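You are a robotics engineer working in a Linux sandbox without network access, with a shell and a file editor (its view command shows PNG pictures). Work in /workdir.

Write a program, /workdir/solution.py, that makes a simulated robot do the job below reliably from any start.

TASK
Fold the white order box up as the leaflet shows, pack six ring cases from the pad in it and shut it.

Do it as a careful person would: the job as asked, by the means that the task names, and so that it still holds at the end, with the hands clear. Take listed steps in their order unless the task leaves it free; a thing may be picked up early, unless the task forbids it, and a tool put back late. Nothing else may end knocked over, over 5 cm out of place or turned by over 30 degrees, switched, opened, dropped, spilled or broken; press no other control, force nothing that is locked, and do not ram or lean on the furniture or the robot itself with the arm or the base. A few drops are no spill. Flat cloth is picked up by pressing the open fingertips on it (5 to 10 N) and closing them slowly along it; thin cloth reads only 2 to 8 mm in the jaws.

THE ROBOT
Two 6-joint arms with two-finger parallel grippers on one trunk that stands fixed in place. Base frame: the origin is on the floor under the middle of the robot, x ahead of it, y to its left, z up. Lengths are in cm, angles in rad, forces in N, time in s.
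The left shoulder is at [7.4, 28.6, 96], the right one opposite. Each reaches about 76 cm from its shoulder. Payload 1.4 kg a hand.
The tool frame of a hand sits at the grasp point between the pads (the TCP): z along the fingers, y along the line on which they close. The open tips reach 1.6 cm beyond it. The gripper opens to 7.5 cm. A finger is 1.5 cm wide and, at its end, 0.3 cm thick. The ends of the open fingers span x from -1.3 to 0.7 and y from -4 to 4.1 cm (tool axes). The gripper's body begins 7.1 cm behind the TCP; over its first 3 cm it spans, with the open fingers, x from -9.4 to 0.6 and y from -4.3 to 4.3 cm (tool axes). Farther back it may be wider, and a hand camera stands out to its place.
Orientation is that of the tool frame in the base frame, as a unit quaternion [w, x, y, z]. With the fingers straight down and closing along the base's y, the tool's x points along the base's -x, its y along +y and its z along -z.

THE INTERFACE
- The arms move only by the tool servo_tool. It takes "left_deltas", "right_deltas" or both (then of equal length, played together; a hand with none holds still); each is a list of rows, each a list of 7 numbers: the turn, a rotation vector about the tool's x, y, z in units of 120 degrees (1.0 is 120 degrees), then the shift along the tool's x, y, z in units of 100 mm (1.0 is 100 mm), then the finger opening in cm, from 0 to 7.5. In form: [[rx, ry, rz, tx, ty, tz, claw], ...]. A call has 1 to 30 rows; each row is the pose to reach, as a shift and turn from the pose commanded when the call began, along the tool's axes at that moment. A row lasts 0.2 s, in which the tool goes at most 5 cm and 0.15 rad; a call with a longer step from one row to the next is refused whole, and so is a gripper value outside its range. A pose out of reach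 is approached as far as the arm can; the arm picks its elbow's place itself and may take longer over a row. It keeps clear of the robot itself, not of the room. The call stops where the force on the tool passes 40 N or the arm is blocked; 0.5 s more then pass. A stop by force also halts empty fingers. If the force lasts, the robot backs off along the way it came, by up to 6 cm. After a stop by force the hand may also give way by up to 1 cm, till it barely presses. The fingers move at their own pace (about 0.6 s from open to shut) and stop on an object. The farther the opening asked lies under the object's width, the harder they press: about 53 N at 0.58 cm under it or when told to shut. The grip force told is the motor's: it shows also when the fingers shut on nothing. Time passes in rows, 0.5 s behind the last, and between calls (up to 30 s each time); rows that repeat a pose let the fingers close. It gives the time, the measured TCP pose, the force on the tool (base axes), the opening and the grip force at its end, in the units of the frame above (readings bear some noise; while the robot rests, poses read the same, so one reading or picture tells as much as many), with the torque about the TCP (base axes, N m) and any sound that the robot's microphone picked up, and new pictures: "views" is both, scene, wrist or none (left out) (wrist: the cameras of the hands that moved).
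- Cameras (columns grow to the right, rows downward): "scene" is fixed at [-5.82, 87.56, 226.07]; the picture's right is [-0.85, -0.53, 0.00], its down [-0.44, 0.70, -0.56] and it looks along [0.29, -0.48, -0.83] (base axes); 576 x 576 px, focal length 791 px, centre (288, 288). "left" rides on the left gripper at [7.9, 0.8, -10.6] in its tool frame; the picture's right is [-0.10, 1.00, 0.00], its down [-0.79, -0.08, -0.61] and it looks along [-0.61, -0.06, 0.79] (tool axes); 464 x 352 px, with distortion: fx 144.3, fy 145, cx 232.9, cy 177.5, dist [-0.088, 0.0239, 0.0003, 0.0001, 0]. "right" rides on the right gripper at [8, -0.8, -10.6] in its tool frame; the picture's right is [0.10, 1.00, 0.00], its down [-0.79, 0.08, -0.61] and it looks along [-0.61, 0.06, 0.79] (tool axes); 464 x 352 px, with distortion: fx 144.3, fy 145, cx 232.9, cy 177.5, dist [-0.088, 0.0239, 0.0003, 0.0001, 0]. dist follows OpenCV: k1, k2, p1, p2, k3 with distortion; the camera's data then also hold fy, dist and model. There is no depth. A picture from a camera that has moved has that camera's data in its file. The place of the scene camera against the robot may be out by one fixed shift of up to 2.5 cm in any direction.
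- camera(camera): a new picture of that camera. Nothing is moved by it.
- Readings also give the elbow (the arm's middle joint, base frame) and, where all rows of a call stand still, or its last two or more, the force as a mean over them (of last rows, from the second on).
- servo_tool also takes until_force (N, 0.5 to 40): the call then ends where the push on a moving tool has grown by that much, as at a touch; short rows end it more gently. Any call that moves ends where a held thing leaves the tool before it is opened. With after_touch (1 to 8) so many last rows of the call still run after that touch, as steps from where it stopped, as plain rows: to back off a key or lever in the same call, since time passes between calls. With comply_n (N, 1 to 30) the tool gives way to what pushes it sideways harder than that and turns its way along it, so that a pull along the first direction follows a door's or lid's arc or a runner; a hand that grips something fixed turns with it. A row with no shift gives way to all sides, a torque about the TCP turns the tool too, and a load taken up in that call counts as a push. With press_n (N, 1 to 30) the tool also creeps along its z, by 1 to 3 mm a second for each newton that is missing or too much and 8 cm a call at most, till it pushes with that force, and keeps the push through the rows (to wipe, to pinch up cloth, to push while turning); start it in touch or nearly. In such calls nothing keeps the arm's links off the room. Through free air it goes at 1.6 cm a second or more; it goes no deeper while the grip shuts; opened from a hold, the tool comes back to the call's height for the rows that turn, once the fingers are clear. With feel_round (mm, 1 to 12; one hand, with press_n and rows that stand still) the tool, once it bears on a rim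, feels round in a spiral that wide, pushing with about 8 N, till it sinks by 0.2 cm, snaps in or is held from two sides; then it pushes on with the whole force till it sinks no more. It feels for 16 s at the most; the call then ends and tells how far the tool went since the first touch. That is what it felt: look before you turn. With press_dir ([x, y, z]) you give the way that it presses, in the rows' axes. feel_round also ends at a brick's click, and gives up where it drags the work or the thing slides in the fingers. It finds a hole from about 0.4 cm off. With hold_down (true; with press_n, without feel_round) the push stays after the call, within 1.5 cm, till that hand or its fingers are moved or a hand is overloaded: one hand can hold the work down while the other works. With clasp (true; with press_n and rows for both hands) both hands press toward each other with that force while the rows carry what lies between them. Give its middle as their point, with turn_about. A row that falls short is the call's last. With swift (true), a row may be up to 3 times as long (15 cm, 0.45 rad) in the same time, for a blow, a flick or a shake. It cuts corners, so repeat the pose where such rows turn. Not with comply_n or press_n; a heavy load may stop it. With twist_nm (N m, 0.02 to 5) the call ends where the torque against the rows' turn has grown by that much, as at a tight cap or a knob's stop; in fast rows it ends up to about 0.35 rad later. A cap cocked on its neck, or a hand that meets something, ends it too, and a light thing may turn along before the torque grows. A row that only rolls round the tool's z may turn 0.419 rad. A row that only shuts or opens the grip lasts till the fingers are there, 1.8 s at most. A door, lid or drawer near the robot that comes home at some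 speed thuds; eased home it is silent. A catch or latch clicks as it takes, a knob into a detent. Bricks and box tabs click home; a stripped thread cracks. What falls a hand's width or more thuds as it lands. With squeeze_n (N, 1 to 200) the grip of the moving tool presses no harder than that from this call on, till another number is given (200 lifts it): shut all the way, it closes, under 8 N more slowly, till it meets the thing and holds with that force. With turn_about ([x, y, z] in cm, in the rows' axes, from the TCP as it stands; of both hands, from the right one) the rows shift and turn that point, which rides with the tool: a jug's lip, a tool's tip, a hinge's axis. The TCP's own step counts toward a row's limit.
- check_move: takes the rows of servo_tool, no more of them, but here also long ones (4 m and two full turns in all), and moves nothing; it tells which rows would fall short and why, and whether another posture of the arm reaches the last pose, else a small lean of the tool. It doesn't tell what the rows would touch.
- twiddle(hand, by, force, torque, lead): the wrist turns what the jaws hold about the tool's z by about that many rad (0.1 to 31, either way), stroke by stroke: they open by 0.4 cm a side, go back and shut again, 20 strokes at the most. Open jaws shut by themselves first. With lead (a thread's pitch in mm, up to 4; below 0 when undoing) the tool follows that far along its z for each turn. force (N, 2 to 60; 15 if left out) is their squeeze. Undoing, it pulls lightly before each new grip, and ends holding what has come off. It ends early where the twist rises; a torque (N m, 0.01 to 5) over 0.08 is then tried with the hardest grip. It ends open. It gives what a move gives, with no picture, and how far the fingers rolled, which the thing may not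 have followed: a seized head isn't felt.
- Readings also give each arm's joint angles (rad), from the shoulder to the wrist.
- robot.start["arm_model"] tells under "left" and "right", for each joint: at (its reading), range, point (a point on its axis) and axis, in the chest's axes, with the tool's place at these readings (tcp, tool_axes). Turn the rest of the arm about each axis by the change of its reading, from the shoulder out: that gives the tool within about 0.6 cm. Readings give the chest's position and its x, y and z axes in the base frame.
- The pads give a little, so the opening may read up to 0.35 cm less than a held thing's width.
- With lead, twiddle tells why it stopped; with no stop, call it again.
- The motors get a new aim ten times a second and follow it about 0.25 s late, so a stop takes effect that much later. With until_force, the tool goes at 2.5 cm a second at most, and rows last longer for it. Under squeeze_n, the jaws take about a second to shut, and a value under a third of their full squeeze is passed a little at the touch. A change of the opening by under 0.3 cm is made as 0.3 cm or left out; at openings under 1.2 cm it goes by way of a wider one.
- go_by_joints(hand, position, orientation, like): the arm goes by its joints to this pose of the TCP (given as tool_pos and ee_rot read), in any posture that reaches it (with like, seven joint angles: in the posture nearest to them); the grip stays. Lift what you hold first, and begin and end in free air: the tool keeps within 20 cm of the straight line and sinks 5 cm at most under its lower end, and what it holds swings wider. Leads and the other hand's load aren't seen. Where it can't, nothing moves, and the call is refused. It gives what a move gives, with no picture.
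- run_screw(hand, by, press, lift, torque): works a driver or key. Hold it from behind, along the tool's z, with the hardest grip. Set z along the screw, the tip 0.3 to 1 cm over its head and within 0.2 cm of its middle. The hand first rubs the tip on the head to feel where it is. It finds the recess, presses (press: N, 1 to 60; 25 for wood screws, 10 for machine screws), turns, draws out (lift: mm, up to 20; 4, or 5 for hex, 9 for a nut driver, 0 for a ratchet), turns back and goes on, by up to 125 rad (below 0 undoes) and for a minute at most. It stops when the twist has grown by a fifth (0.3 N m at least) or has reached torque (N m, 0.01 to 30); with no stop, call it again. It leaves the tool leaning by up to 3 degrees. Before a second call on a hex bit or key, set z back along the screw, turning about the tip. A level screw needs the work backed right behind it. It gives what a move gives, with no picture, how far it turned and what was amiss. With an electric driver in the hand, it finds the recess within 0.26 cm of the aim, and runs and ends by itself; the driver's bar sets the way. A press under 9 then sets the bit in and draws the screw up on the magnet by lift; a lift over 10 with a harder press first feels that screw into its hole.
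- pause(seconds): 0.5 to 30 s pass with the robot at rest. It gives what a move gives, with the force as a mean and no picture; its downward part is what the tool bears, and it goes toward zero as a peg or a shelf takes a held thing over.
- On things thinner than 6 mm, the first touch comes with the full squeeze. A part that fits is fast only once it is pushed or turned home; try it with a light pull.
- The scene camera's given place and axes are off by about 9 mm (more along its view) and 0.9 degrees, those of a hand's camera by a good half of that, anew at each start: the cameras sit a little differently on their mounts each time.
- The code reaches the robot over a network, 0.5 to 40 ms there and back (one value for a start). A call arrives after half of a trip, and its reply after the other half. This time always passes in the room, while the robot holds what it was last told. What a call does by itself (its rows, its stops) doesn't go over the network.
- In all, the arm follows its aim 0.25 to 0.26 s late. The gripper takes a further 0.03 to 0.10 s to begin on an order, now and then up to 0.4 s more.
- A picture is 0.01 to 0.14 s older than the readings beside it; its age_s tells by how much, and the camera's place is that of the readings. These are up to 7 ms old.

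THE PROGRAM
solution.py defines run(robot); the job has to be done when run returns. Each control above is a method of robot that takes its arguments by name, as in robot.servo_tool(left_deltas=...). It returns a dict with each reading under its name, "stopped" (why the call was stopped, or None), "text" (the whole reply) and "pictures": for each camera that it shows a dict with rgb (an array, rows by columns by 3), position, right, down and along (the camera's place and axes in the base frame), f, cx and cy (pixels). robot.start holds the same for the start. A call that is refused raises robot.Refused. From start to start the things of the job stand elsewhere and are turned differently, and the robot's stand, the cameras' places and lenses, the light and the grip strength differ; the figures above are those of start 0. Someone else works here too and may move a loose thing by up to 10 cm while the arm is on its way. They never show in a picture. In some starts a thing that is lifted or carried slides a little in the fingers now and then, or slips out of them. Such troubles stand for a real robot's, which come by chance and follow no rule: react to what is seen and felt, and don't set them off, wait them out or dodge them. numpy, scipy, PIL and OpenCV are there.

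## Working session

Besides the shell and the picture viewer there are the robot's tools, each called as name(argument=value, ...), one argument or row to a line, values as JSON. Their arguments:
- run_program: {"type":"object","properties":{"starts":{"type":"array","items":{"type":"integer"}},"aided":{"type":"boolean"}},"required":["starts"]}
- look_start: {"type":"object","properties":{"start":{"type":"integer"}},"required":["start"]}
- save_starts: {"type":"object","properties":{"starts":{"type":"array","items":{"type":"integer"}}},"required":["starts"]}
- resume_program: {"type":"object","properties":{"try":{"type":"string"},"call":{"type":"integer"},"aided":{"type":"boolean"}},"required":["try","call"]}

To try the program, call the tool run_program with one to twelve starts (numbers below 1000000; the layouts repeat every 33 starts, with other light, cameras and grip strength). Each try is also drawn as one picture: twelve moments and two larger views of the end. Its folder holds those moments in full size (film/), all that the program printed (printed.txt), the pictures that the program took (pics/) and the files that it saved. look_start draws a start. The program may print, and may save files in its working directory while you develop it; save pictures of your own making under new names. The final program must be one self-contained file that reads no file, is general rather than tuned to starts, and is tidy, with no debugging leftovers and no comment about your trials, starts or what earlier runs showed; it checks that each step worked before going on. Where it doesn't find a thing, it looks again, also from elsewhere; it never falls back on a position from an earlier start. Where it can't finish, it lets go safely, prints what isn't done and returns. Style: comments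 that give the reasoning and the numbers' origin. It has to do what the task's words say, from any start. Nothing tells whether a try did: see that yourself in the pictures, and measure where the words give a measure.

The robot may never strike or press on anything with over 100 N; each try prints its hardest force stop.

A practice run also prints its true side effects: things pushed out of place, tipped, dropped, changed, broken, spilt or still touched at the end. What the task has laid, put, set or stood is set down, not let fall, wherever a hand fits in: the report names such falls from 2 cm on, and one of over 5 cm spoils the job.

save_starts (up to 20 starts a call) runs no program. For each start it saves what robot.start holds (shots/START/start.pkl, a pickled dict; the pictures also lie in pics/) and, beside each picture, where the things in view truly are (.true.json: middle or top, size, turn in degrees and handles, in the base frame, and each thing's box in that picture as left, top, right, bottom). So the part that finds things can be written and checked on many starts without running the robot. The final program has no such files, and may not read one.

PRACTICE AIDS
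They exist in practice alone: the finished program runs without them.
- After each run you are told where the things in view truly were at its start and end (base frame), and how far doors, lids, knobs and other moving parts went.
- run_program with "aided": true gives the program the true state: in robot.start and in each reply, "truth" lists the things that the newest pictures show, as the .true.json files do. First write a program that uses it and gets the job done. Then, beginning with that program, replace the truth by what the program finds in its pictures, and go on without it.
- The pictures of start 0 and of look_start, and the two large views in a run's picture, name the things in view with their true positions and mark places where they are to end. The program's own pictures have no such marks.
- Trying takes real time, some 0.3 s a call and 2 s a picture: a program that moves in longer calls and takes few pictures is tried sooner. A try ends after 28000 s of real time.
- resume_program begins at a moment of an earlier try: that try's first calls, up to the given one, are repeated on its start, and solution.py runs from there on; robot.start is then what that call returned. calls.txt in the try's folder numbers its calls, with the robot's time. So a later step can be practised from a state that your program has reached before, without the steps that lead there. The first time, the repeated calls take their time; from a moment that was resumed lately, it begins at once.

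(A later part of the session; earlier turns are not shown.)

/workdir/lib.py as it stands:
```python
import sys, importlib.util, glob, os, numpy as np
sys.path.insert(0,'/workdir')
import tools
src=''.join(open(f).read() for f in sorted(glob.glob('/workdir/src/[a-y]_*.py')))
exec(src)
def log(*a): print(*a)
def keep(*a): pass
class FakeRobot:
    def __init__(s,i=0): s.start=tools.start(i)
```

```bash
cd /workdir; cat src/j_job.py; cat t63.py; cat data.py
```

```text
# ----------------------------------------------------------------------------------------------- job

class Job:
    """The steps of the leaflet, each checked in pictures and repeated where it has not worked."""

    def __init__(self, rig):
        self.rig, self.left, self.right = rig, rig.left, rig.right
        self.box = self.pad = self.farthest = None
        self.home = 14                          # the y at which the box suits both arms best
        self.loose = SIDES + ['inner wall']     # the creases that are being worked on
        self.seen = None                        # the part of the box last looked at, unless it was touched since
        self.unsuited = {}                      # for each step, the places where it was out of reach after all

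    # ---- looking

    def fit(self, views, reach=4, swing=12):
        """Update the box from some views. False if they don't show it clearly."""
        clues = [Clues(view) for view in views]
        boxes = [follow(self.box, clues, self.loose, reach, swing)]
        if 'front wall' in self.loose:
            boxes = [follow(self.box.folded(LOCKED), clues, BACK_EARS, reach, swing), *boxes]
        box = max(boxes, key=lambda box: sum(clue.score(box, PANELS) for clue in clues))
        share, count = agreement(box, clues)
        report('fit', self.box, box, self.loose, share, count)
        if share < 0.48 or count < 40 * len(views):       # the right place has 0.5 to 0.75, a wrong one under 0.45
            return False
        self.box = box
        return True

    def look(self, Y, arm=None, height=15):
        """Find the box and the angles of its loose creases from two places over this part of it.

        If the box is not about where it was, the hand looks again from elsewhere and from higher up.
        """
        if self.seen is not None and abs(Y - self.seen) < 8:
            return self.box.angles
        if not arm:
            arm = self.left
            self.rig.park(self.right)
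        for rise, aside in ((0, 5), (4, -8), (2, -3), (6, 11)):
            stands = [(self.box.at(0, Y, height + rise) + [x, y, 0], pitch) for x, y, pitch in ((4, aside, 0), (0, -aside, 12))]
            stands.sort(key=lambda stand: np.linalg.norm(stand[0] - arm.tip()[0]))
            views = [overview(self.rig, arm, *stand) for stand in stands]
            keep('look', views, self.box)
            if self.fit(views) or self.fit(views, 13, 30):
                self.seen = Y
                return self.box.angles
        raise Trouble('the box is not to be seen')

    def look_for_pad(self):
        """Find the pad's outline, which the box has to keep off."""
        views = []
        for y in (-12, -27, -42, 3, 18):
            views += [overview(self.rig, self.right, np.array([max(38, self.rig.edge + 11), y, TABLE + 19]))]
            self.pad = find_pad(views, self.rig.edge)
            if len(views) > 1 and self.pad is not None:
                log('pad', self.pad.round(1).tolist())
                return self.rig.park(self.right)
        raise Trouble('the pad is not to be seen')

    # ---- making room

    def room(self, box):
        """How far the box could move toward the pad, and how far away from the robot."""
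        points = np.concatenate([EDGES[name][:, :3] @ R.T + t for name, (R, t) in box.panel_poses().items()])
        rim = np.concatenate([np.linspace(a, b, 25) for a, b in zip(self.pad, np.roll(self.pad, 1, 0))])
        low = points[points[:, 2] < TABLE + 3.6, None, :2] - rim              # lower than the cases' tops
        # Behind the box stands its leaflet. The table is taken to be free only as far as the blank lay, or 57 cm.
        return np.min(low[..., 1], where=abs(low[..., 0]) < 2, initial=99), self.farthest - points[:, 0].max()

    def suits(self, box, steps, margin):
        to_pad, to_leaflet = self.room(box)
        if to_pad < self.pad_room - 1.5 * (1 - margin) or to_leaflet < 1.5 * (margin - 1) or box.x < self.rig.edge + 6:
            return False
        try:
            for step in steps:
                step(Rehearsal(self.rig, margin), box.folded({}))
        except OutOfReach:
            return False
        return True

    @property
    def pad_room(self):
        return 1.6 if self.box.angles['wall top'] else 4      # until the front is locked a hand works in front of it

    def best_place(self, steps, unsuited):
        """The place nearest to the usual one at which the steps can be done."""
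        usual, places = max(41, self.rig.edge + 9.5), []
        for x, yaw in product(usual + np.arange(-6, 9.1, 1.5), range(-32, 33, 8)):
            least = self.home - self.room(self.box.moved(x, self.home, yaw))[0] + self.pad_room + 0.01
            places += [self.box.moved(x, y, yaw) for y in {max(y, least) for y in self.home + np.array([-6, 0, 6])}]
        places = [box for box in places if all(apart(box, other) > 2.5 for other in unsuited)]
        places.sort(key=lambda box: abs(box.x - usual) + 0.4 * abs(box.y - self.home) + 0.15 * abs(box.yaw))
        return need(next((box for margin in (1, 0.3) for box in places if self.suits(box, steps, margin)), None), 'every place for the box')

    def slide_to(self, goal):
        """Slide the box to a place, or a part of the way."""
        box = self.box
        if box.yaw - goal.yaw > 70:             # a half turn goes by stages, with the lid passing on the robot's side
            goal = box.moved(self.rig.edge + 16, max(box.y, self.home), box.yaw - 60)
        path = []
        for place in np.linspace([box.x, box.y, box.yaw], [goal.x, goal.y, goal.yaw], 3 + int(apart(box, goal)))[1:]:
            path += [box.moved(*place)]
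            path[-1].y += np.clip(1 - self.room(path[-1])[0], 0, len(path))
        handles = sorted(SIDES, key=lambda name: -box.angles[name])
        for step in [partial(carry, path=path)] + [partial(lift, name=name) for name in handles if box.angles[name] < 12] + [
                partial(carry, path=path[:len(path) // 2])]:
            try:
                return step(self.rig, box)
            except OutOfReach:
                continue
        raise Trouble('the box cannot be moved')

    def place(self, *steps, unsuited=()):
        """Bring the box to where these steps can be done, unless it is there."""
        for _ in range(10):
            self.rig.park(self.right, self.left)
            if all(apart(self.box, other) > 1.2 for other in unsuited) and self.suits(self.box, steps, 0):
                return
            goal = self.best_place(steps, unsuited)
            log('place', self.box.x, self.box.y, self.box.yaw, '->', goal.x, goal.y, goal.yaw)
            self.look(0)
            self.slide_to(goal)
            self.seen = None
            self.look(0)
        raise Trouble('the box could not be put in a place to work at')

    def attempt(self, step, **options):
        """Do a step. If it turns out to be out of reach, move the box instead."""
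        self.seen = None
        try:
            step(self.rig, self.box, **options)
            return True
        except OutOfReach as why:
            log('  cannot', step.__name__, why)
            unsuited = self.unsuited.setdefault((step, str(options)), [])
            unsuited += [self.box.folded({})]
            self.place(partial(step, **options), unsuited=unsuited)
            return False

    # ---- the leaflet's steps

    def start_panel(self, name, Y, goal):
        """Get a flat panel off the table, up to an angle of `goal`."""
        for _ in range(10):
            angle = self.look(Y)[name]
            if angle > goal:
                return
            self.attempt(stand if angle > 9 else roll_onto if name in WINGS else lift, name=name)
        raise Trouble(f'the {name} does not come off the table')

    def fold_square(self, name, Y, goal):
        """Fold a panel until it rests about square."""
        for _ in range(8):
            self.start_panel(name, Y, 15)
            if self.box.angles[name] > goal:
                return
            goal -= 1.5 * self.attempt(overbend, name=name)       # further tries gain less and less
        raise Trouble(f'the {name} does not stay up')

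    def set_ears(self, names, goal):
        for slack in (0, 0, 0, 2, 4, 6, 8, 10):
            angles = self.look(8 if names == BACK_EARS else -8)
            open_ones = [name for name in names if angles[name] < goal - slack]
            if not open_ones:
                return
            self.attempt(fold_ears, names=open_ones)
        raise Trouble('the ears do not stay folded in')

    def close_front(self):
        """Roll the front strip over the ears. The sides have to stand square, or the ears' tops wedge in the fold."""
        self.loose = SIDES + FRONT_EARS + BACK_EARS + ['front wall', 'inner wall']
        upright = dict.fromkeys(SIDES, 84)
        for _ in range(16):
            angles = self.look(-6)
            leaning = [name for name in SIDES if angles[name] < upright[name]]
            if angles['wall top']:
                return
            if min(angles[name] for name in FRONT_EARS) < 65:
                self.set_ears(FRONT_EARS, 74)
            elif leaning:                       # folding an ear pulls its side wall outward
                for name in leaning:
                    upright[name] -= 3 * self.attempt(stand, name=name)
            elif angles['front wall'] + angles['inner wall'] < 9:
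                self.attempt(lift, name='inner wall')
            else:
                self.attempt(raise_front if angles['front wall'] < 32 else lock_front)
        raise Trouble('the front wall does not lock')

    def raise_lid(self):
        def all_at_the_lid(rig, box):
            for step in (start_lid, raise_back, packing_plan, shut_lid):
                step(rig, box)

        for goal in (84, 90, 93):
            self.loose = BACK_EARS + ['back wall', 'lid', 'lid flap']
            self.set_ears(BACK_EARS, goal)      # the back wall would jam on them
            self.place(all_at_the_lid)
            for _ in range(4):
                angles = self.look(24)
                if angles['back wall'] + angles['lid'] < 5:
                    self.attempt(start_lid)
                elif self.attempt(raise_back):
                    break
            if self.look(-2, self.right)['back wall'] > 25:
                return
        raise Trouble('the back wall does not stay up')

    def fold(self):
        self.place(*[partial(overbend, name=name) for name in SIDES], partial(lift, name='inner wall'))
        for name in sorted(SIDES, key=lambda name: -self.box.angles[name]):
            self.loose += [ear for ear in FRONT_EARS + BACK_EARS if PANELS[ear][0] == name]
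            self.fold_square(name, 0, 86)
        self.start_panel('inner wall', -7, 10)
        self.set_ears(BACK_EARS, 86)
        self.set_ears(FRONT_EARS, 76)
        self.close_front()
        log('FRONT DONE')
        self.loose = BACK_EARS + WINGS + ['lid flap']
        self.start_panel('lid flap', 24, 38)
        for name in WINGS:
            self.start_panel(name, 22, 9)
        for name in WINGS:
            self.fold_square(name, 22, 83)
        log('WINGS DONE')
        self.home = 4
        self.raise_lid()

    # ---- packing and shutting

    def cases_in(self, view):
        """The ring cases that a view shows in the box and those outside it, each as centre and yaw."""
        inside, outside = [], []
        for centre, yaw, score in find_cases(view):
            X, Y, _ = self.box.local(centre)
            off_pad = -cv2.pointPolygonTest(self.pad, centre[:2].tolist(), True)
            if abs(X) < SIDE_X and abs(Y) < BACK_Y:
                inside += [(centre, yaw)]
            elif off_pad < 1 or score > 0.6 and (off_pad < 12 or np.hypot(X, Y) < 25):        # other things are blue, too
                outside += [(centre, yaw)]
        return inside, outside

    def next_case(self):
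        """The case outside the box that is nearest to the arm, so that the hand's camera passes over none."""
        middle = np.r_[self.pad.mean(0), TABLE + 17]
        for point in (middle - [7, 0, 0], middle + [-12, 10, 0], middle + [2, -6, 0], self.box.at(-8, -14, 19), self.box.at(8, -12, 19)):
            cases = self.cases_in(overview(self.rig, self.right, point))[1]
            if cases:
                return min(cases, key=lambda case: np.linalg.norm(case[0] - self.right.root))

    def pack_one(self, centre, yaw, index):
        """Try to bring a case to the place with this index. True if it was held until it stood there."""
        rig, arm = self.rig, self.right
        for _ in range(3):                      # look again from close by, in case it has been moved
            heading, slant, there = choose_grip(arm, centre, yaw, packing_plan(rig, self.box)[index][2])
            rig.travel(arm, case_grip(arm, centre, heading, slant, OPEN, 7))
            cases = self.cases_in(rig.view(arm))[1]
            if not cases:
                return False
            before, (centre, yaw) = centre, min(cases, key=lambda case: np.linalg.norm(case[0] - centre))
            if np.linalg.norm(centre - before) < 2:
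                break
        heading, slant, there = choose_grip(arm, centre, yaw, packing_plan(rig, self.box)[index][2])
        report('case', centre, yaw, heading, slant, there)
        if not pick_case(rig, centre, heading, slant):
            return False
        for reach, swing in ((3, 8), (13, 30), (3, 8)):
            place, heading, _ = packing_plan(rig, self.box)[index]
            rig.travel(arm, case_grip(arm, place, heading, there, CASE - 0.4, 6.2))
            if not holds_case(arm):
                return False
            before, view = self.box, rig.view(arm)
            keep('over', [view], self.box)
            if self.fit([view], reach, swing) and apart(self.box, before) < 1.5:
                break
        set_case(rig, *packing_plan(rig, self.box)[index][:2], there)
        return True

    def count_cases(self):
        """The centres of the cases in the box."""
        self.seen = None
        self.look(-2, self.right)
        views = [overview(self.rig, self.right, self.box.at(X, -1, 17)) for X in (7, 1)]
        keep('count', views, self.box)
        centres = []
        for centre, _ in sum((self.cases_in(view)[0] for view in views), []):
            if all(np.linalg.norm(centre - other) > 3 for other in centres):
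                centres += [centre]
        return centres

    def pack(self):
        free, set_down, self.loose = list(range(6)), 0, []
        for _ in range(14):
            case = self.next_case()
            if case and free and self.pack_one(*case, free[0]):
                free, set_down = free[1:], set_down + 1
                if free:
                    continue
            centres = self.count_cases()        # one may have slipped from the fingers into the box
            log('count', [self.box.local(centre)[:2].round(1).tolist() for centre in centres])
            if len(centres) >= 6 or set_down >= 6 and not case:
                return
            free = [i for i, (place, *_) in enumerate(packing_plan(self.rig, self.box))
                    if all(abs(self.box.axes.T @ (centre - place)).max() > 4.3 for centre in centres)]
        raise Trouble('not all six ring cases are in the box')

    def shut(self):
        self.loose = ['back wall', 'lid', 'lid flap']
        for _ in range(4):
            self.rig.park(self.right)
            shut_lid(self.rig, self.box)
            self.seen = None
            angles = self.look(-4, self.right)
            if min(angles['back wall'], angles['lid']) > 80:
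                return
        raise Trouble('the lid does not stay shut')

    def prepare(self):
        self.box = survey(self.rig)
        self.look_for_pad()
        self.farthest = 0
        self.farthest = max(57, self.rig.edge + 31, -self.room(self.box)[1])


def apart(a, b):
    """How far, roughly, the walls of one box are from those of another."""
    return np.hypot(a.x - b.x, a.y - b.y) + abs(a.yaw - b.yaw) / 4


def main(robot):
    job = Job(Rig(robot))
    stages = [('finding the things', job.prepare), ('folding', job.fold), ('packing', job.pack), ('shutting', job.shut)]
    try:
        while stages:
            stages[0][1]()
            log('DONE', stages[0][0])
            stages.pop(0)
    except (Trouble, robot.Refused) as trouble:
        print(f'Not done: {", ".join(name for name, _ in stages)}, because {trouble}.')
    for arm in job.rig.arms:
        try:
            job.rig.park(arm)
        except (Trouble, robot.Refused) as trouble:
            print(f'The {arm.name} hand is not parked, because {trouble}.')
# tracker test on kept pictures: all raised panels loose, priors partly wrong
exec(open('/workdir/data.py').read())
import sys,time
from multiprocessing import Pool
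runs=[a for a in sys.argv[1:] if 'start' in a]; V='-v' in sys.argv
for a in sys.argv[1:]:
    if '=' in a: exec(a)
def short(n): return ''.join(w[0] for w in n.split())
def one(run):
    K,rig=load_kept(run); out=[]; rng=np.random.default_rng(0)
    for i,(tag,views,est,T,seen,_) in enumerate(K):
        if tag!='look' or i%STEP or 'floor' not in seen: continue
        names=SIDES+(BACK_EARS+FRONT_EARS if min(T.angles[n] for n in SIDES)>10 else [])
        names+=['inner wall']+['front wall']*int(T.angles['front wall']>5)+[n for n in ['lid flap',*WINGS,'back wall','lid'] if T.angles[n]>4]
        loose=[n for n in PANELS if n in names]
        prior=Box(T.x+rng.normal()*0.8,T.y+rng.normal()*0.8,T.yaw+rng.normal()*2,{n:T.angles[n]+(rng.normal()*8 if n in loose else 0) for n in PANELS})
        t=time.process_time(); clues=[Clues(v) for v in views]; box=follow(prior,clues,loose,4,12); t=time.process_time()-t
        share,count=agreement(box,clues)
        out.append((run,i,share,count,t,np.hypot(box.x-T.x,box.y-T.y),{n:(box.angles[n],T.angles[n]) for n in loose if n in seen},{n:box.angles[n] for n in loose if n not in seen}))
    return out
STEP=globals().get('STEP',2)
R=sum(Pool(2).map(one,runs),[])
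print(len(R),'share',np.percentile([r[2] for r in R],[0,5,50]).round(2),'time',np.percentile([r[4] for r in R],[50,100]).round(1),'pos',np.percentile([r[5] for r in R],[50,95,100]).round(2))
for n in PANELS:
    e=np.array([r[6][n][0]-r[6][n][1] for r in R if n in r[6]])
    if len(e): print(short(n),len(e),'med %.1f  p90 %.1f  >6: %d'%(np.median(e),np.percentile(abs(e),90),(abs(e)>6).sum()),end=' | ')
print()
if V:
  for r in R:
    bad={short(n):(round(a),round(b)) for n,(a,b) in r[6].items() if abs(a-b)>6}
    if bad: print(r[0][-2:],r[1],'%.2f %.1f'%(r[2],r[5]),bad)
# offline access to the pictures with truth
exec(open('/workdir/lib.py').read())
import pickle
def load_run(run):
    D=pickle.load(open(f'/workdir/runs/{run}/data.pkl','rb')); st=int(run.split('start')[1])
    rig=Rig(FakeRobot(st))
    fs=[f'/workdir/runs/{run}/state.pkl']+sorted(glob.glob(f'/workdir/runs/*_start{st}/state.pkl'))[::-1]
    if st==11: fs=['/workdir/runs/064_start11/state.pkl']
    f=next(f for f in fs if os.path.exists(f))
    for a,v in zip(rig.arms,pickle.load(open(f,'rb'))[1]): a.offsets,a.shift,a.mount=v
    out=[]
    for tag,name,reply,pic,angles,pose in D:
        arm=rig.left if name=='left' else rig.right
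        arm.read(reply); v=View(pic,arm); v.width=arm.width
        seen={t['name'][16:] for t in reply.get('truth',[])}
        out.append((tag,v,Box(*pose,angles),seen))
    return out
def draw(v,box,scale=2,colour=(255,0,0)):
    im=cv2.resize(v.rgb,None,fx=scale,fy=scale,interpolation=cv2.INTER_CUBIC)
    if box is not None:
      for n,(R,t) in box.panel_poses().items():
        o=PANELS[n][3]; P=np.concatenate([np.linspace(a,b,8) for a,b in zip(o,np.roll(o,-1,0))])
        P=np.c_[P,np.full(len(P),CARD/2)]@R.T+t
        ok=((P-v.p)@v.R)[:,2]>1
        for u in (v.project(P[ok])+0.5)*scale: cv2.circle(im,(int(u[0]),int(u[1])),1,colour,-1)
    return im
def sheet(ims,cols,fn='/workdir/tmp/a.png'):
    ims=list(ims); ims+=[np.zeros_like(ims[0])]*(-len(ims)%cols)
    cv2.imwrite(fn,np.vstack([np.hstack(ims[i:i+cols]) for i in range(0,len(ims),cols)])[:,:,::-1])
def draw_fit(c,box,scale=3,crop=None):
    v=c.view; im=cv2.resize(v.rgb,None,fx=scale,fy=scale,interpolation=cv2.INTER_CUBIC)
    P,_,l,w,_=c.expected(box,PANELS); uv=v.project(P); e=c.at(uv,l)
    for u,ee,ll in zip((uv+0.5)*scale,e,l):
        col=(0,200,0) if ee>0.2 else (255,0,0) if ee<-0.05 else (0,0,255)
        cv2.circle(im,(int(u[0]),int(u[1])),2,col,-1)
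    if crop: im=im[crop[1]*scale:crop[3]*scale,crop[0]*scale:crop[2]*scale]
    return im
def load_kept(run):
    """[(tag, views, est box, true box, seen, cases)], rig"""
    st=int(run.split('start')[1]); rig=Rig(FakeRobot(st%33)); out=[]
    with open(f'/workdir/runs/{run}/kept.pkl','rb') as f:
        while True:
            try: tag,vs,est,true,seen,cases=pickle.load(f)[:6]
            except EOFError: break
            views=[]
            for data,R,p,nudge,name in vs:
                v=View(data); v.R,v.p,v.nudge=R,p,nudge; v.arm=name and getattr(rig,name); views.append(v)
            out.append((tag,views,est and Box(*est),true and Box(*true),seen,cases))
    return out,rig
```

```bash
cd /workdir; cat src/d_crease.py src/f_tray.py
```

```text
# ------------------------------------------------------------------------------------------- creases

INNER, MIDDLE, OUTER = 1, 0, -1
NEAREST = 29.5                                  # at a smaller x the left hand meets the robot's trunk

# name: middle of the crease, the way out along the flat panel, the panel's width
LEVEL_CREASES = {
    'left side': ((-SIDE_X, 0), (-1, 0), SIDE_WIDTH), 'right side': ((SIDE_X, 0), (1, 0), SIDE_WIDTH),
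    'left lid wing': ((-WING_X, 22), (-1, 0), WING_WIDTH), 'right lid wing': ((WING_X, 22), (1, 0), WING_WIDTH),
    'lid flap': ((0, FLAP_Y), (0, 1), FLAP_END - FLAP_Y),
    'inner wall': ((0, INNER_Y), (0, -1), INNER_Y - INNER_END),
    'front wall': ((0, FRONT_Y), (0, -1), FRONT_Y - INNER_END)}


class Crease:
    """Poses of a hand in the upright plane across a level crease.

    u runs from the crease out along the flat panel, z up from the table. The fingers close in that plane.
    A positive lean lifts the outer finger: the hand's body leans in over the box.
    """

    def __init__(self, arm, box, name, flip, along=0.0, slant=0.0):
        self.arm, self.box, self.name, self.flip, self.along, self.slant = arm, box, name, flip, along, slant
        self.middle, self.way_out, self.width = LEVEL_CREASES[name]

    @property
    def out(self):
        return self.box.axes @ [*self.way_out, 0]

    @property
    def origin(self):
        return self.box.at(*self.middle) + self.along * np.cross(UP, self.out)

    @property
    def angle(self):
        return self.box.angles[self.name]

    def pose(self, u, z, lean, gap, finger=INNER, press=0.0, on=None, inward=0.0):
        """Waypoint with the end of `finger` at (u, z), pushing down and inward through the finger `on`."""
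        out = self.out
        closing = out * cos(lean) + UP * sin(lean)
        R = tool_axes(out * sin(lean) - UP * cos(lean), self.flip * closing) @ turn([0, -np.radians(self.slant), 0])
        middle = self.origin + out * u + UP * z + closing * finger * gap / 2
        at = middle - closing * (finger if on is None else on) * (gap + CARD) / 2
        return self.arm.aim(middle, R, gap, -press * UP - inward * out, at)

    def now(self):
        """u and z of the inner finger's end, and the lean, as read."""
        middle, R = self.arm.tip()
        closing = self.flip * R[:, 1]
        inner = middle - closing * self.arm.width / 2 - self.origin
        return inner @ self.out, inner[2], np.degrees(np.arcsin(closing[2]))

    def hover(self):
        return self.pose(1, 9, 0, OPEN, MIDDLE)

    def most_lean(self, limit=40):
        """How far the hand can lean in over this crease; below 0 if it cannot work here at all."""
        if min(map(self.arm.slack, (self.hover(), self.pose(0, CARD, -1, 6, press=21, inward=3)))) < 0.02:
            return -1
        for lean in range(2, limit + 1, 2):
            if min(self.arm.slack(self.pose(-3.5 * sin(lean), 3.5 * cos(lean), lean, 0, press=4)),
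                   self.arm.slack(self.pose(0, CARD, lean, 4.5, press=21))) < 0.02:
                return lean - 2
        return limit


def creases(arm, box, name):
    """The places along a crease, and the ways round, at which a hand may work."""
    # A finger widens to 10 cm on one side. Between standing ears or wings the hand keeps to the other side.
    if name == 'lid flap' or 'side' in name and box.angles[name.replace('side', 'back ear')] > 30:
        shifts = (3.5,)
    else:
        shifts = (0, -5, 5) if 'side' in name else (0, -2, 2)
    flips = (int(np.sign(LEVEL_CREASES[name][0][0])),) if 'wing' in name else (1, -1)     # away from the flap
    return [Crease(arm, box, name, flip, flip * shift) for shift in shifts for flip in flips]


def best_crease(rig, box, name, lean):
    """The crease as the left hand can lean over it most freely; it has to allow `lean` and lie on the table."""
    arm = rig.left
    options = [c for c in creases(arm, box, name) if c.origin[0] > max(NEAREST, rig.edge + 1.5)]
    c = max(need(options, f'the {name}'),
            key=lambda c: c.most_lean(58) + 10 * min(arm.slack(c.hover()), 0.3) - 0.1 * abs(c.along))
    need(c.most_lean(58) >= lean, f'the {name}')
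    return c


def lift(rig, box, name):
    """Start a flat panel: pinch it between its edge and a fingertip pressed on it, and tip it up.

    The pinch is only as hard as the pressed fingertip's friction, hence the firm press and the push inward.
    """
    c, press = best_crease(rig, box, name, 22), 21
    edge = c.width * cos(c.angle)
    wide, tight, top = edge + 1.2, edge - 0.5, c.most_lean(50)

    def astride(z, gap, share=0.0):
        tilt = 2.5 - np.degrees(np.arcsin(CARD / gap))        # one finger stands on the card, one beside it
        return c.pose(edge + 0.9 - (wide - gap) / 2, z, tilt, gap, OUTER, share * press, 0.3, 3 * (share > 0))

    rig.travel(c.arm, c.hover())
    if rig.move(c.arm, *[astride(z, wide) for z in (2.5, 1.5, 1.5, 0.7, 0.1)],
                *[astride(0, wide, share) for share in (0.35, 0.7, 1, 1)], *[astride(0, tight, 1)] * 3):
        u, _, tilt = c.now()
        hold = edge - c.arm.width               # from the crease to the inner finger

        def raised(angle, gap, force):
            return c.pose(u + hold * (cos(angle) - 1) - CARD / 2 * sin(angle),
                          hold * sin(angle) + CARD / 2 * (1 + cos(angle)), angle + tilt, gap, press=force)

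        way = [*[raised(a, tight, press) for a in [*np.arange(1, top, 7), *[top] * 4]],
               raised(top, tight + 1, press / 3), c.pose(u - 0.5, 1.2, top / 2, OPEN)]
        rig.move(c.arm, *[w for w in way if c.arm.slack(w) > -0.02] or [c.arm.sent])
    rig.fly(c.arm, c.pose(-1.5, 2.5, 0, OPEN), c.hover())


def clamp(rig, c, bite=3.6):
    """Close the fingers on a raised panel so that it stands up between them. Gives the fingers' height."""
    L, angle = c.width, min(c.angle, 90)
    edge, bite = L * cos(angle), min(L * sin(max(angle, 8)), L - 1.3, bite)
    middle = max(edge - 2.95, 0.5 * edge)       # the outer finger comes down 0.8 cm or more outside the edge
    if angle < 35:                              # a low edge needs the fingers right down on the table
        way = [c.pose(middle, z, -3, OPEN, MIDDLE) for z in (4, 1.5, 0.8, 0.2)]
        way += [c.pose(middle, CARD / 2, -3, OPEN, MIDDLE, press) for press in (3.5, 7, 10)]
        way += [c.pose(edge - gap, CARD, -2.3, gap, press=10, on=0.3) for gap in (6, 5)]
    else:
        low = max(0.6, L * sin(angle) - bite)
        way = [c.pose(middle, low + z, 0, OPEN, MIDDLE) for z in (4.4, 2, 0.5, 0)]
        way += [c.pose(edge + CARD / 2, low, 0, gap, OUTER) for gap in (6, 5)]
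    for gap in (4.4, 3.8, 3.2, 2.6, 2.1, 1.7, 1.3, 0.9, 0.6, 0.3):
        # The edge stays where it met the outer pad, so the hand rises as the panel does.
        up = max(angle, np.degrees(np.arctan2(bite + CARD, gap - CARD)))
        way += [c.pose(L * cos(up) + CARD / 2, max(0, L * sin(up) - bite), 0, gap, OUTER, 5 * (angle < 35), INNER)]
    way += [c.pose(0, L - bite + 0.6 * (angle < 35), 0, 0)] * 3 + [c.pose(0, L - bite, 0, 0)]
    rig.travel(c.arm, c.hover())
    rig.move(c.arm, *way) or rig.move(c.arm, *way[-6:])
    c.box.angles[c.name] = max(c.angle, 48)
    return L - bite


def unclamp(rig, c, height):
    """Let the panel spring back between the opening fingers, following it so that it doesn't shove the box."""
    way = []
    for angle in np.linspace(90, c.angle, 5):
        gap = CARD + max(0, c.width * sin(angle) - height) * cos(angle) / sin(angle)
        way += [c.pose(c.width * cos(angle) + CARD / 2, height, 0, gap, OUTER)]
    edge = c.width * cos(angle)
    rig.fly(c.arm, *way, *[c.pose(edge + u, height, 0, gap, OUTER) for u, gap in ((0.6, 4), (1.2, 6), (1.2, 6))], c.hover())


def stand(rig, box, name):
    """Set a raised panel upright. One that was folded right over before then stays so."""
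    options = creases(rig.left, box, name)
    if name in SIDES:                           # a shallow grip clears the ears
        options += [Crease(rig.left, box, name, flip) for flip in (1, -1)]
    options = [c for c in options if c.most_lean(2) >= 0 and c.origin[0] > NEAREST - 2]
    c, folded = min(need(options, f'the {name}'), key=lambda c: abs(c.along)), box.angles[name] > 50
    height = clamp(rig, c, 2)
    if folded:
        box.angles[name] = 85
    unclamp(rig, c, height)


def overbend(rig, box, name):
    """Fold a raised panel right over onto the card, since a crease springs back to 0.57 of its angle.

    The jaws lean it in as far as the wrist allows. Then they open a little and the outer fingertip presses it
    down, steeply enough for friction to keep the box in place. The same way leads back.
    """
    c = best_crease(rig, box, name, 34)
    height, most = clamp(rig, c, 1.5 if 'side' in name else 1.2), c.most_lean(54)
    leaning = [c.pose(-height * sin(a), height * cos(a), a, 0, press=a / 15) for a in np.linspace(0, most, 8)]
    rig.move(c.arm, *leaning)
    u, z, lean = c.now()
    r = min(z / cos(lean), height)              # from the crease to the fingertips, as the panel truly sits
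    hinge = u + r * sin(lean)

    def at(angle, force, gap):
        return c.pose(hinge + r * cos(angle), CARD / 2 + r * sin(angle), most, gap, OUTER, force, inward=force / 10)

    # Done in a hurry, the fingertip shoves the box away. The crease goes on yielding for some seconds.
    ajar = CARD + 0.2 + (c.width - r) * sin(72 - most)
    way = [at(90 + most, 7, 0), at(90 + most, 9, 0), at(90 + most, 10, ajar), at(125 + most / 2, 11, ajar), at(165, 13, ajar)]
    way = [w for w in way if c.arm.slack(w) > -0.02] or [c.arm.sent]
    rig.move(c.arm, *np.repeat(way, 3, 0), *way[-1:] * 15)
    report('pressed', rig, c, most)
    rig.move(c.arm, *np.repeat(way[-2:0:-1], 2, 0), *leaning[::-1])
    box.angles[name] = 90
    unclamp(rig, c, height)


def carry(rig, box, path):
    """Take the box by a raised side wall and slide it through the places in `path`."""
    def way(c, height):
        # Raised a little, the card drags less.
        return [Crease(c.arm, place, c.name, c.flip, c.along).pose(0, height + 0.6, 0, 0) for place in path]

    options = [c for name in SIDES for c in creases(rig.left, box, name) if c.angle > 6 and c.origin[0] > NEAREST - 3]
    c = need(next((c for c in sorted(options, key=lambda c: (c.angle < 35, abs(c.along), -c.arm.slack(c.hover())))
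                   if c.most_lean(2) >= 0 and rig.clear(c.arm, way(c, 0) + way(c, 8)[-1:])), None), 'a side wall')
    height = clamp(rig, c)
    rig.move(c.arm, *way(c, height), *way(c, height)[-1:] * 2)
    box.x, box.y, box.yaw = path[-1].x, path[-1].y, path[-1].yaw
    unclamp(rig, c, height)


# ---------------------------------------------------------------------------------------------- tray

# Points on the four edges of the wedge that the shut fingers form, from TIP in tool axes.
WEDGE = np.array([[x, y * (0.3 + 0.27 * h), -h] for h in np.arange(0, 5, 0.1) for x in (0.8, -0.6 - 1.1 * h)
                  for y in (1, -1)])


def hand_axes(box, over_x, over_y, plate):
    """Fingers down, the body leaning over toward the box's +X and +Y, the broad side toward the azimuth `plate`."""
    along = -box.axes @ [np.tan(np.radians(over_x)), np.tan(np.radians(over_y)), 1]
    return tool_axes(along, np.cross(box.axes @ [cos(plate), sin(plate), 0], along))


def touch_from_behind(box, name, spot, R):
    """Where the shut fingers' end is when they touch a panel's outside at `spot` or at its rim.

    Also gives the place of the touch, in the flat blank, and the panel's normal.
    """
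    face, t = box.panel_poses()[name]
    wedge = WEDGE @ R.T @ face + [*spot, 0]
    touching = max(wedge[within(PANELS[name][3], wedge)], key=lambda p: p[2])
    return face @ [*spot, -touching[2]] + t, touching, face[:, 2]


@contextmanager
def holding_floor(rig, arm, box, off_middle=5):
    """The shut fingers press the floor panel on the table: the right hand's at its front, the left's at its back."""
    s = -arm.side
    spot = box.at(-1, off_middle * s, CARD)

    def way(R):
        # The robot calls an arm blocked when it is some 11 cm short of its aim, so a soft posture presses less.
        give = np.linalg.norm(arm.forward(arm.aim(spot, R, 0, -UP))[0] - arm.forward(arm.aim(spot, R, 0))[0])
        return ([arm.aim(spot + z * UP, R, 0) for z in (10, 6, 3, 1.5, 0.8, 0.3)] +
                [arm.aim(spot, R, 0, -f * UP) for f in np.linspace(0, min(22, 9.3 / give), 6)])

    rig.park(rig.left if arm is rig.right else rig.right)
    options = product((20, 30, 40), (-5, -15, -25, -35), (0, -40))
    down = need(rig.first_clear(arm, (way(hand_axes(box, x, y * s, plate * s)) for y, x, plate in options)), 'the floor panel')
    rig.travel(arm, down[0])
    rig.move(arm, *down[1:])
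    try:
        yield
    finally:
        rig.fly(arm, *down[-3::-2], down[0])


def fold_ear(rig, box, name):
    """Push an ear round with the shut fingertips, far past square since it springs back.

    The hand leans out past the ear's end, to push low and far from the crease. A push on the top edge would
    bend the side wall in past upright, and the ear's lower corner would jam on the floor.
    """
    arm, top = (rig.left, 165) if name in BACK_EARS else (rig.right, 150)
    side, _, _, outline = PANELS[name]
    start, standing, signs = box.angles[name], box.angles[side], np.sign(outline[0])
    spot = signs * [SIDE_X + 1.8, EAR_Y + 3.6]
    angles = np.r_[np.arange(start - 20, top, 8), [top] * 10, np.linspace(top, 0.6 * top - 15, 6)]
    sides = standing + np.interp(angles, np.array([0, 20, 90, 150]) + start / 4, [0, 8, 4, -6])

    def way(R):
        tips, pushes = [], []
        for angle, upright in zip(angles, sides):
            tip, touching, normal = touch_from_behind(box.folded({name: angle, side: upright}), name, spot, R)
            moment = np.interp(angle - start, [-1, 0, 20, 150 - start], [0, 2, 6, 10])
            tips += [tip]
            pushes += [normal * moment / max(2.5, abs(touching[1]) - EAR_Y)]
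        return ([arm.aim(tips[0] * [1, 1, 0] + (TABLE + z) * UP, R, 0) for z in (10, 6)] +
                [arm.aim(tip, R, 0, push) for tip, push in zip(tips, pushes)] +
                [arm.aim(tips[-1] * [1, 1, 0] + (TABLE + z) * UP, R, 0) for z in (6, 10)])

    s = signs[1]
    options = (product((-30, -40, -20, -50), (40, 30), (35, 60)) if signs[0] > 0 else
               product((0, 10, -10), (40, 30, 20), (60, 90, 45)))
    ways = (way(hand_axes(box, x, y * s, plate * s)) for x, y, plate in options)
    first, *rest = need(rig.first_clear(arm, ways), f'the {name}')
    rig.travel(arm, first)
    rig.move(arm, *rest) or rig.rise(arm)
    box.angles[name] = 0.565 * top


def fold_ears(rig, box, names):
    with holding_floor(rig, rig.right if names[0] in BACK_EARS else rig.left, box):
        for name in names:
            fold_ear(rig, box, name)


def front_way(rig, box, poses, places):
    """Waypoints at the front wall, for the first of the right hand's places and slants that has them all in reach."""
    for along, slant in places:
        c = Crease(rig.right, box, 'front wall', -1, along, slant)
        if rig.clear(c.arm, poses(c)):
            return c, poses(c)
    raise OutOfReach('the front wall is out of reach')


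def raise_front(rig, box):
    """Lift the free edge of the front strip on the outer pad and carry it up to the ears."""
    def poses(c):
        L = c.width

        def at(u, z, press=0.0, inward=0.0):
            return c.pose(u, z, -35, 4, OUTER, press, None, inward)

        way = [at(L + 1.5, z) for z in (10, 5, 2.5, 1.2, 0.5, 0.3)] + [at(u, 0.3) for u in (L + 0.5, L - 0.5)]
        way += [at(r * cos(a), 0.3 + r * sin(a), -2 * cos(a), 1.5 + 1.5 * sin(a))
                for a, r in zip(np.linspace(0, 105, 16), np.linspace(L - 1.2, 8, 16))]
        return way + [way[-1]] * 8 + [at(u, z) for u, z in ((0, 8), (2, 8), (4, 8), (6, 8), (8, 12))]

    with holding_floor(rig, rig.left, box):
        c, way = front_way(rig, box, poses, ((along, slant) for slant in range(0, 45, 5) for along in (0, -3)))
        rig.travel(c.arm, way[0])
        rig.move(c.arm, *way[1:]) or rig.rise(c.arm)
    box.angles['front wall'] = 49


def roll_poses(c):
    """Turn the inner wall over and down with the inner fingertip and pinch it to the front wall.

    The fingertip has to stay on the wall's face: were the wall's end to get onto the pad, it would jam there.
    """
    bent = c.box.angles['inner wall']
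    if bent < 60:                               # the fingertip first pushes the whole strip upright
        def touch(front, inner, off=0.3):
            heading = front + inner
            return (5.6 * cos(front) + 3.3 * cos(heading) + off * sin(heading),
                    5.6 * sin(front) + 3.3 * sin(heading) - off * cos(heading) + CARD / 2)

        u, z = touch(c.angle, bent, 2.5)
        steps = [(u + 0.5, 11, -40, 5, 0, 0), (u + 0.5, max(z, 6), -40, 5, 0, 0)]
        steps += [(*touch(c.angle + share * (86 - c.angle), bent + 12 * share), -40, 5, 0, 3 * share)
                  for share in np.linspace(0, 1, 5)]
        steps += [(-1.8, 8.3, -40, 6, 1, 3), (-2.4, 8, -38, 6, 2, 2.5), (-3, 7.5, -33, 5.6, 3, 2), (-3.3, 6.8, -26, 5, 4.5, 1)]
    else:                                       # it is bent over already, so the outer finger raises the front wall
        steps = [(1.5, 12, -40, 6, 0, 0), (1.5, 7.4, -40, 6, 0, 0), (-1, 7.4, -40, 6, 0, 0.5), (-3.2, 7.2, -40, 6, 0, 1.5),
                 (-3.6, 6.6, -28, 5, 1, 2)]
    steps += [(-3.3, 5.8, -18, 4.6, 5.5, 0), (-3.1, 4.8, -10, 4, 6, 0), (-2.8, 3.8, -4, 3.5, 7, 0), *[(-2.6, 2.4, 0, 3.1, 9, 0)] * 3]
    return ([c.pose(u, z, lean, gap, press=press, inward=inward) for u, z, lean, gap, press, inward in steps] +
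            [c.pose(0.3, 2, 0, gap, OUTER, press) for gap, press in
             ((2.6, 11), (2.2, 12), (1.8, 12), (1.8, 12), (1.8, 4), (1, 2), (1, 2))])


def press_tabs(rig, c):
    """Press on the pinched wall's top until its tabs click into the floor, which takes about 20 N."""
    arm, box = rig.left, c.box
    Y = FRONT_Y - c.now()[0] - 0.3              # the ridge is next to the pinching hand's inner finger

    def way(X, over_y):
        spot, R = box.at(X, Y, 5.4), hand_axes(box, 10, over_y, 60)
        return ([arm.aim(spot + z * UP, R, 0) for z in (4, 2, 1, 0.3)] +
                [arm.aim(spot, R, 0, -f * UP) for f in (4, 10, 16, 21, 25, 28)])

    aside = arm.aim(box.at(6, 3, 11), hand_axes(box, 5, 15, 60), 0)
    rig.fly(arm, aside)
    down = need(rig.first_clear(arm, (way(X, over_y) for over_y in (0, 10, 20) for X in (5, 7, 8.5, 3))), 'the wall top')
    rig.fly(arm, down[0])
    rig.move(arm, *down[1:])
    rig.fly(arm, *down[-3::-2], down[0], aside)


def lock_front(rig, box):
    """Roll the front strip over the ears and press it home. The right hand slants to leave the left one room."""
    with holding_floor(rig, rig.left, box):
        c, way = front_way(rig, box, roll_poses, ((-7, 20), (-5, 20), (-4, 25), (-7, 30), (-3, 30), (-5, 35), (-7, 40), (-3, 20)))
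        rig.travel(c.arm, way[0])
        rig.move(c.arm, *way[1:])
    try:
        if c.arm.width < 1.6:
            press_tabs(rig, c)
    finally:
        rig.fly(c.arm, *[c.pose(u, z, lean, gap, OUTER) for u, z, lean, gap in
                         ((0.5, 2.5, 0, 2), (1, 3, 0, 3.5), (2, 5, -10, 6), (3.5, 9, -20, OPEN), (5, 13, -20, OPEN))])
```

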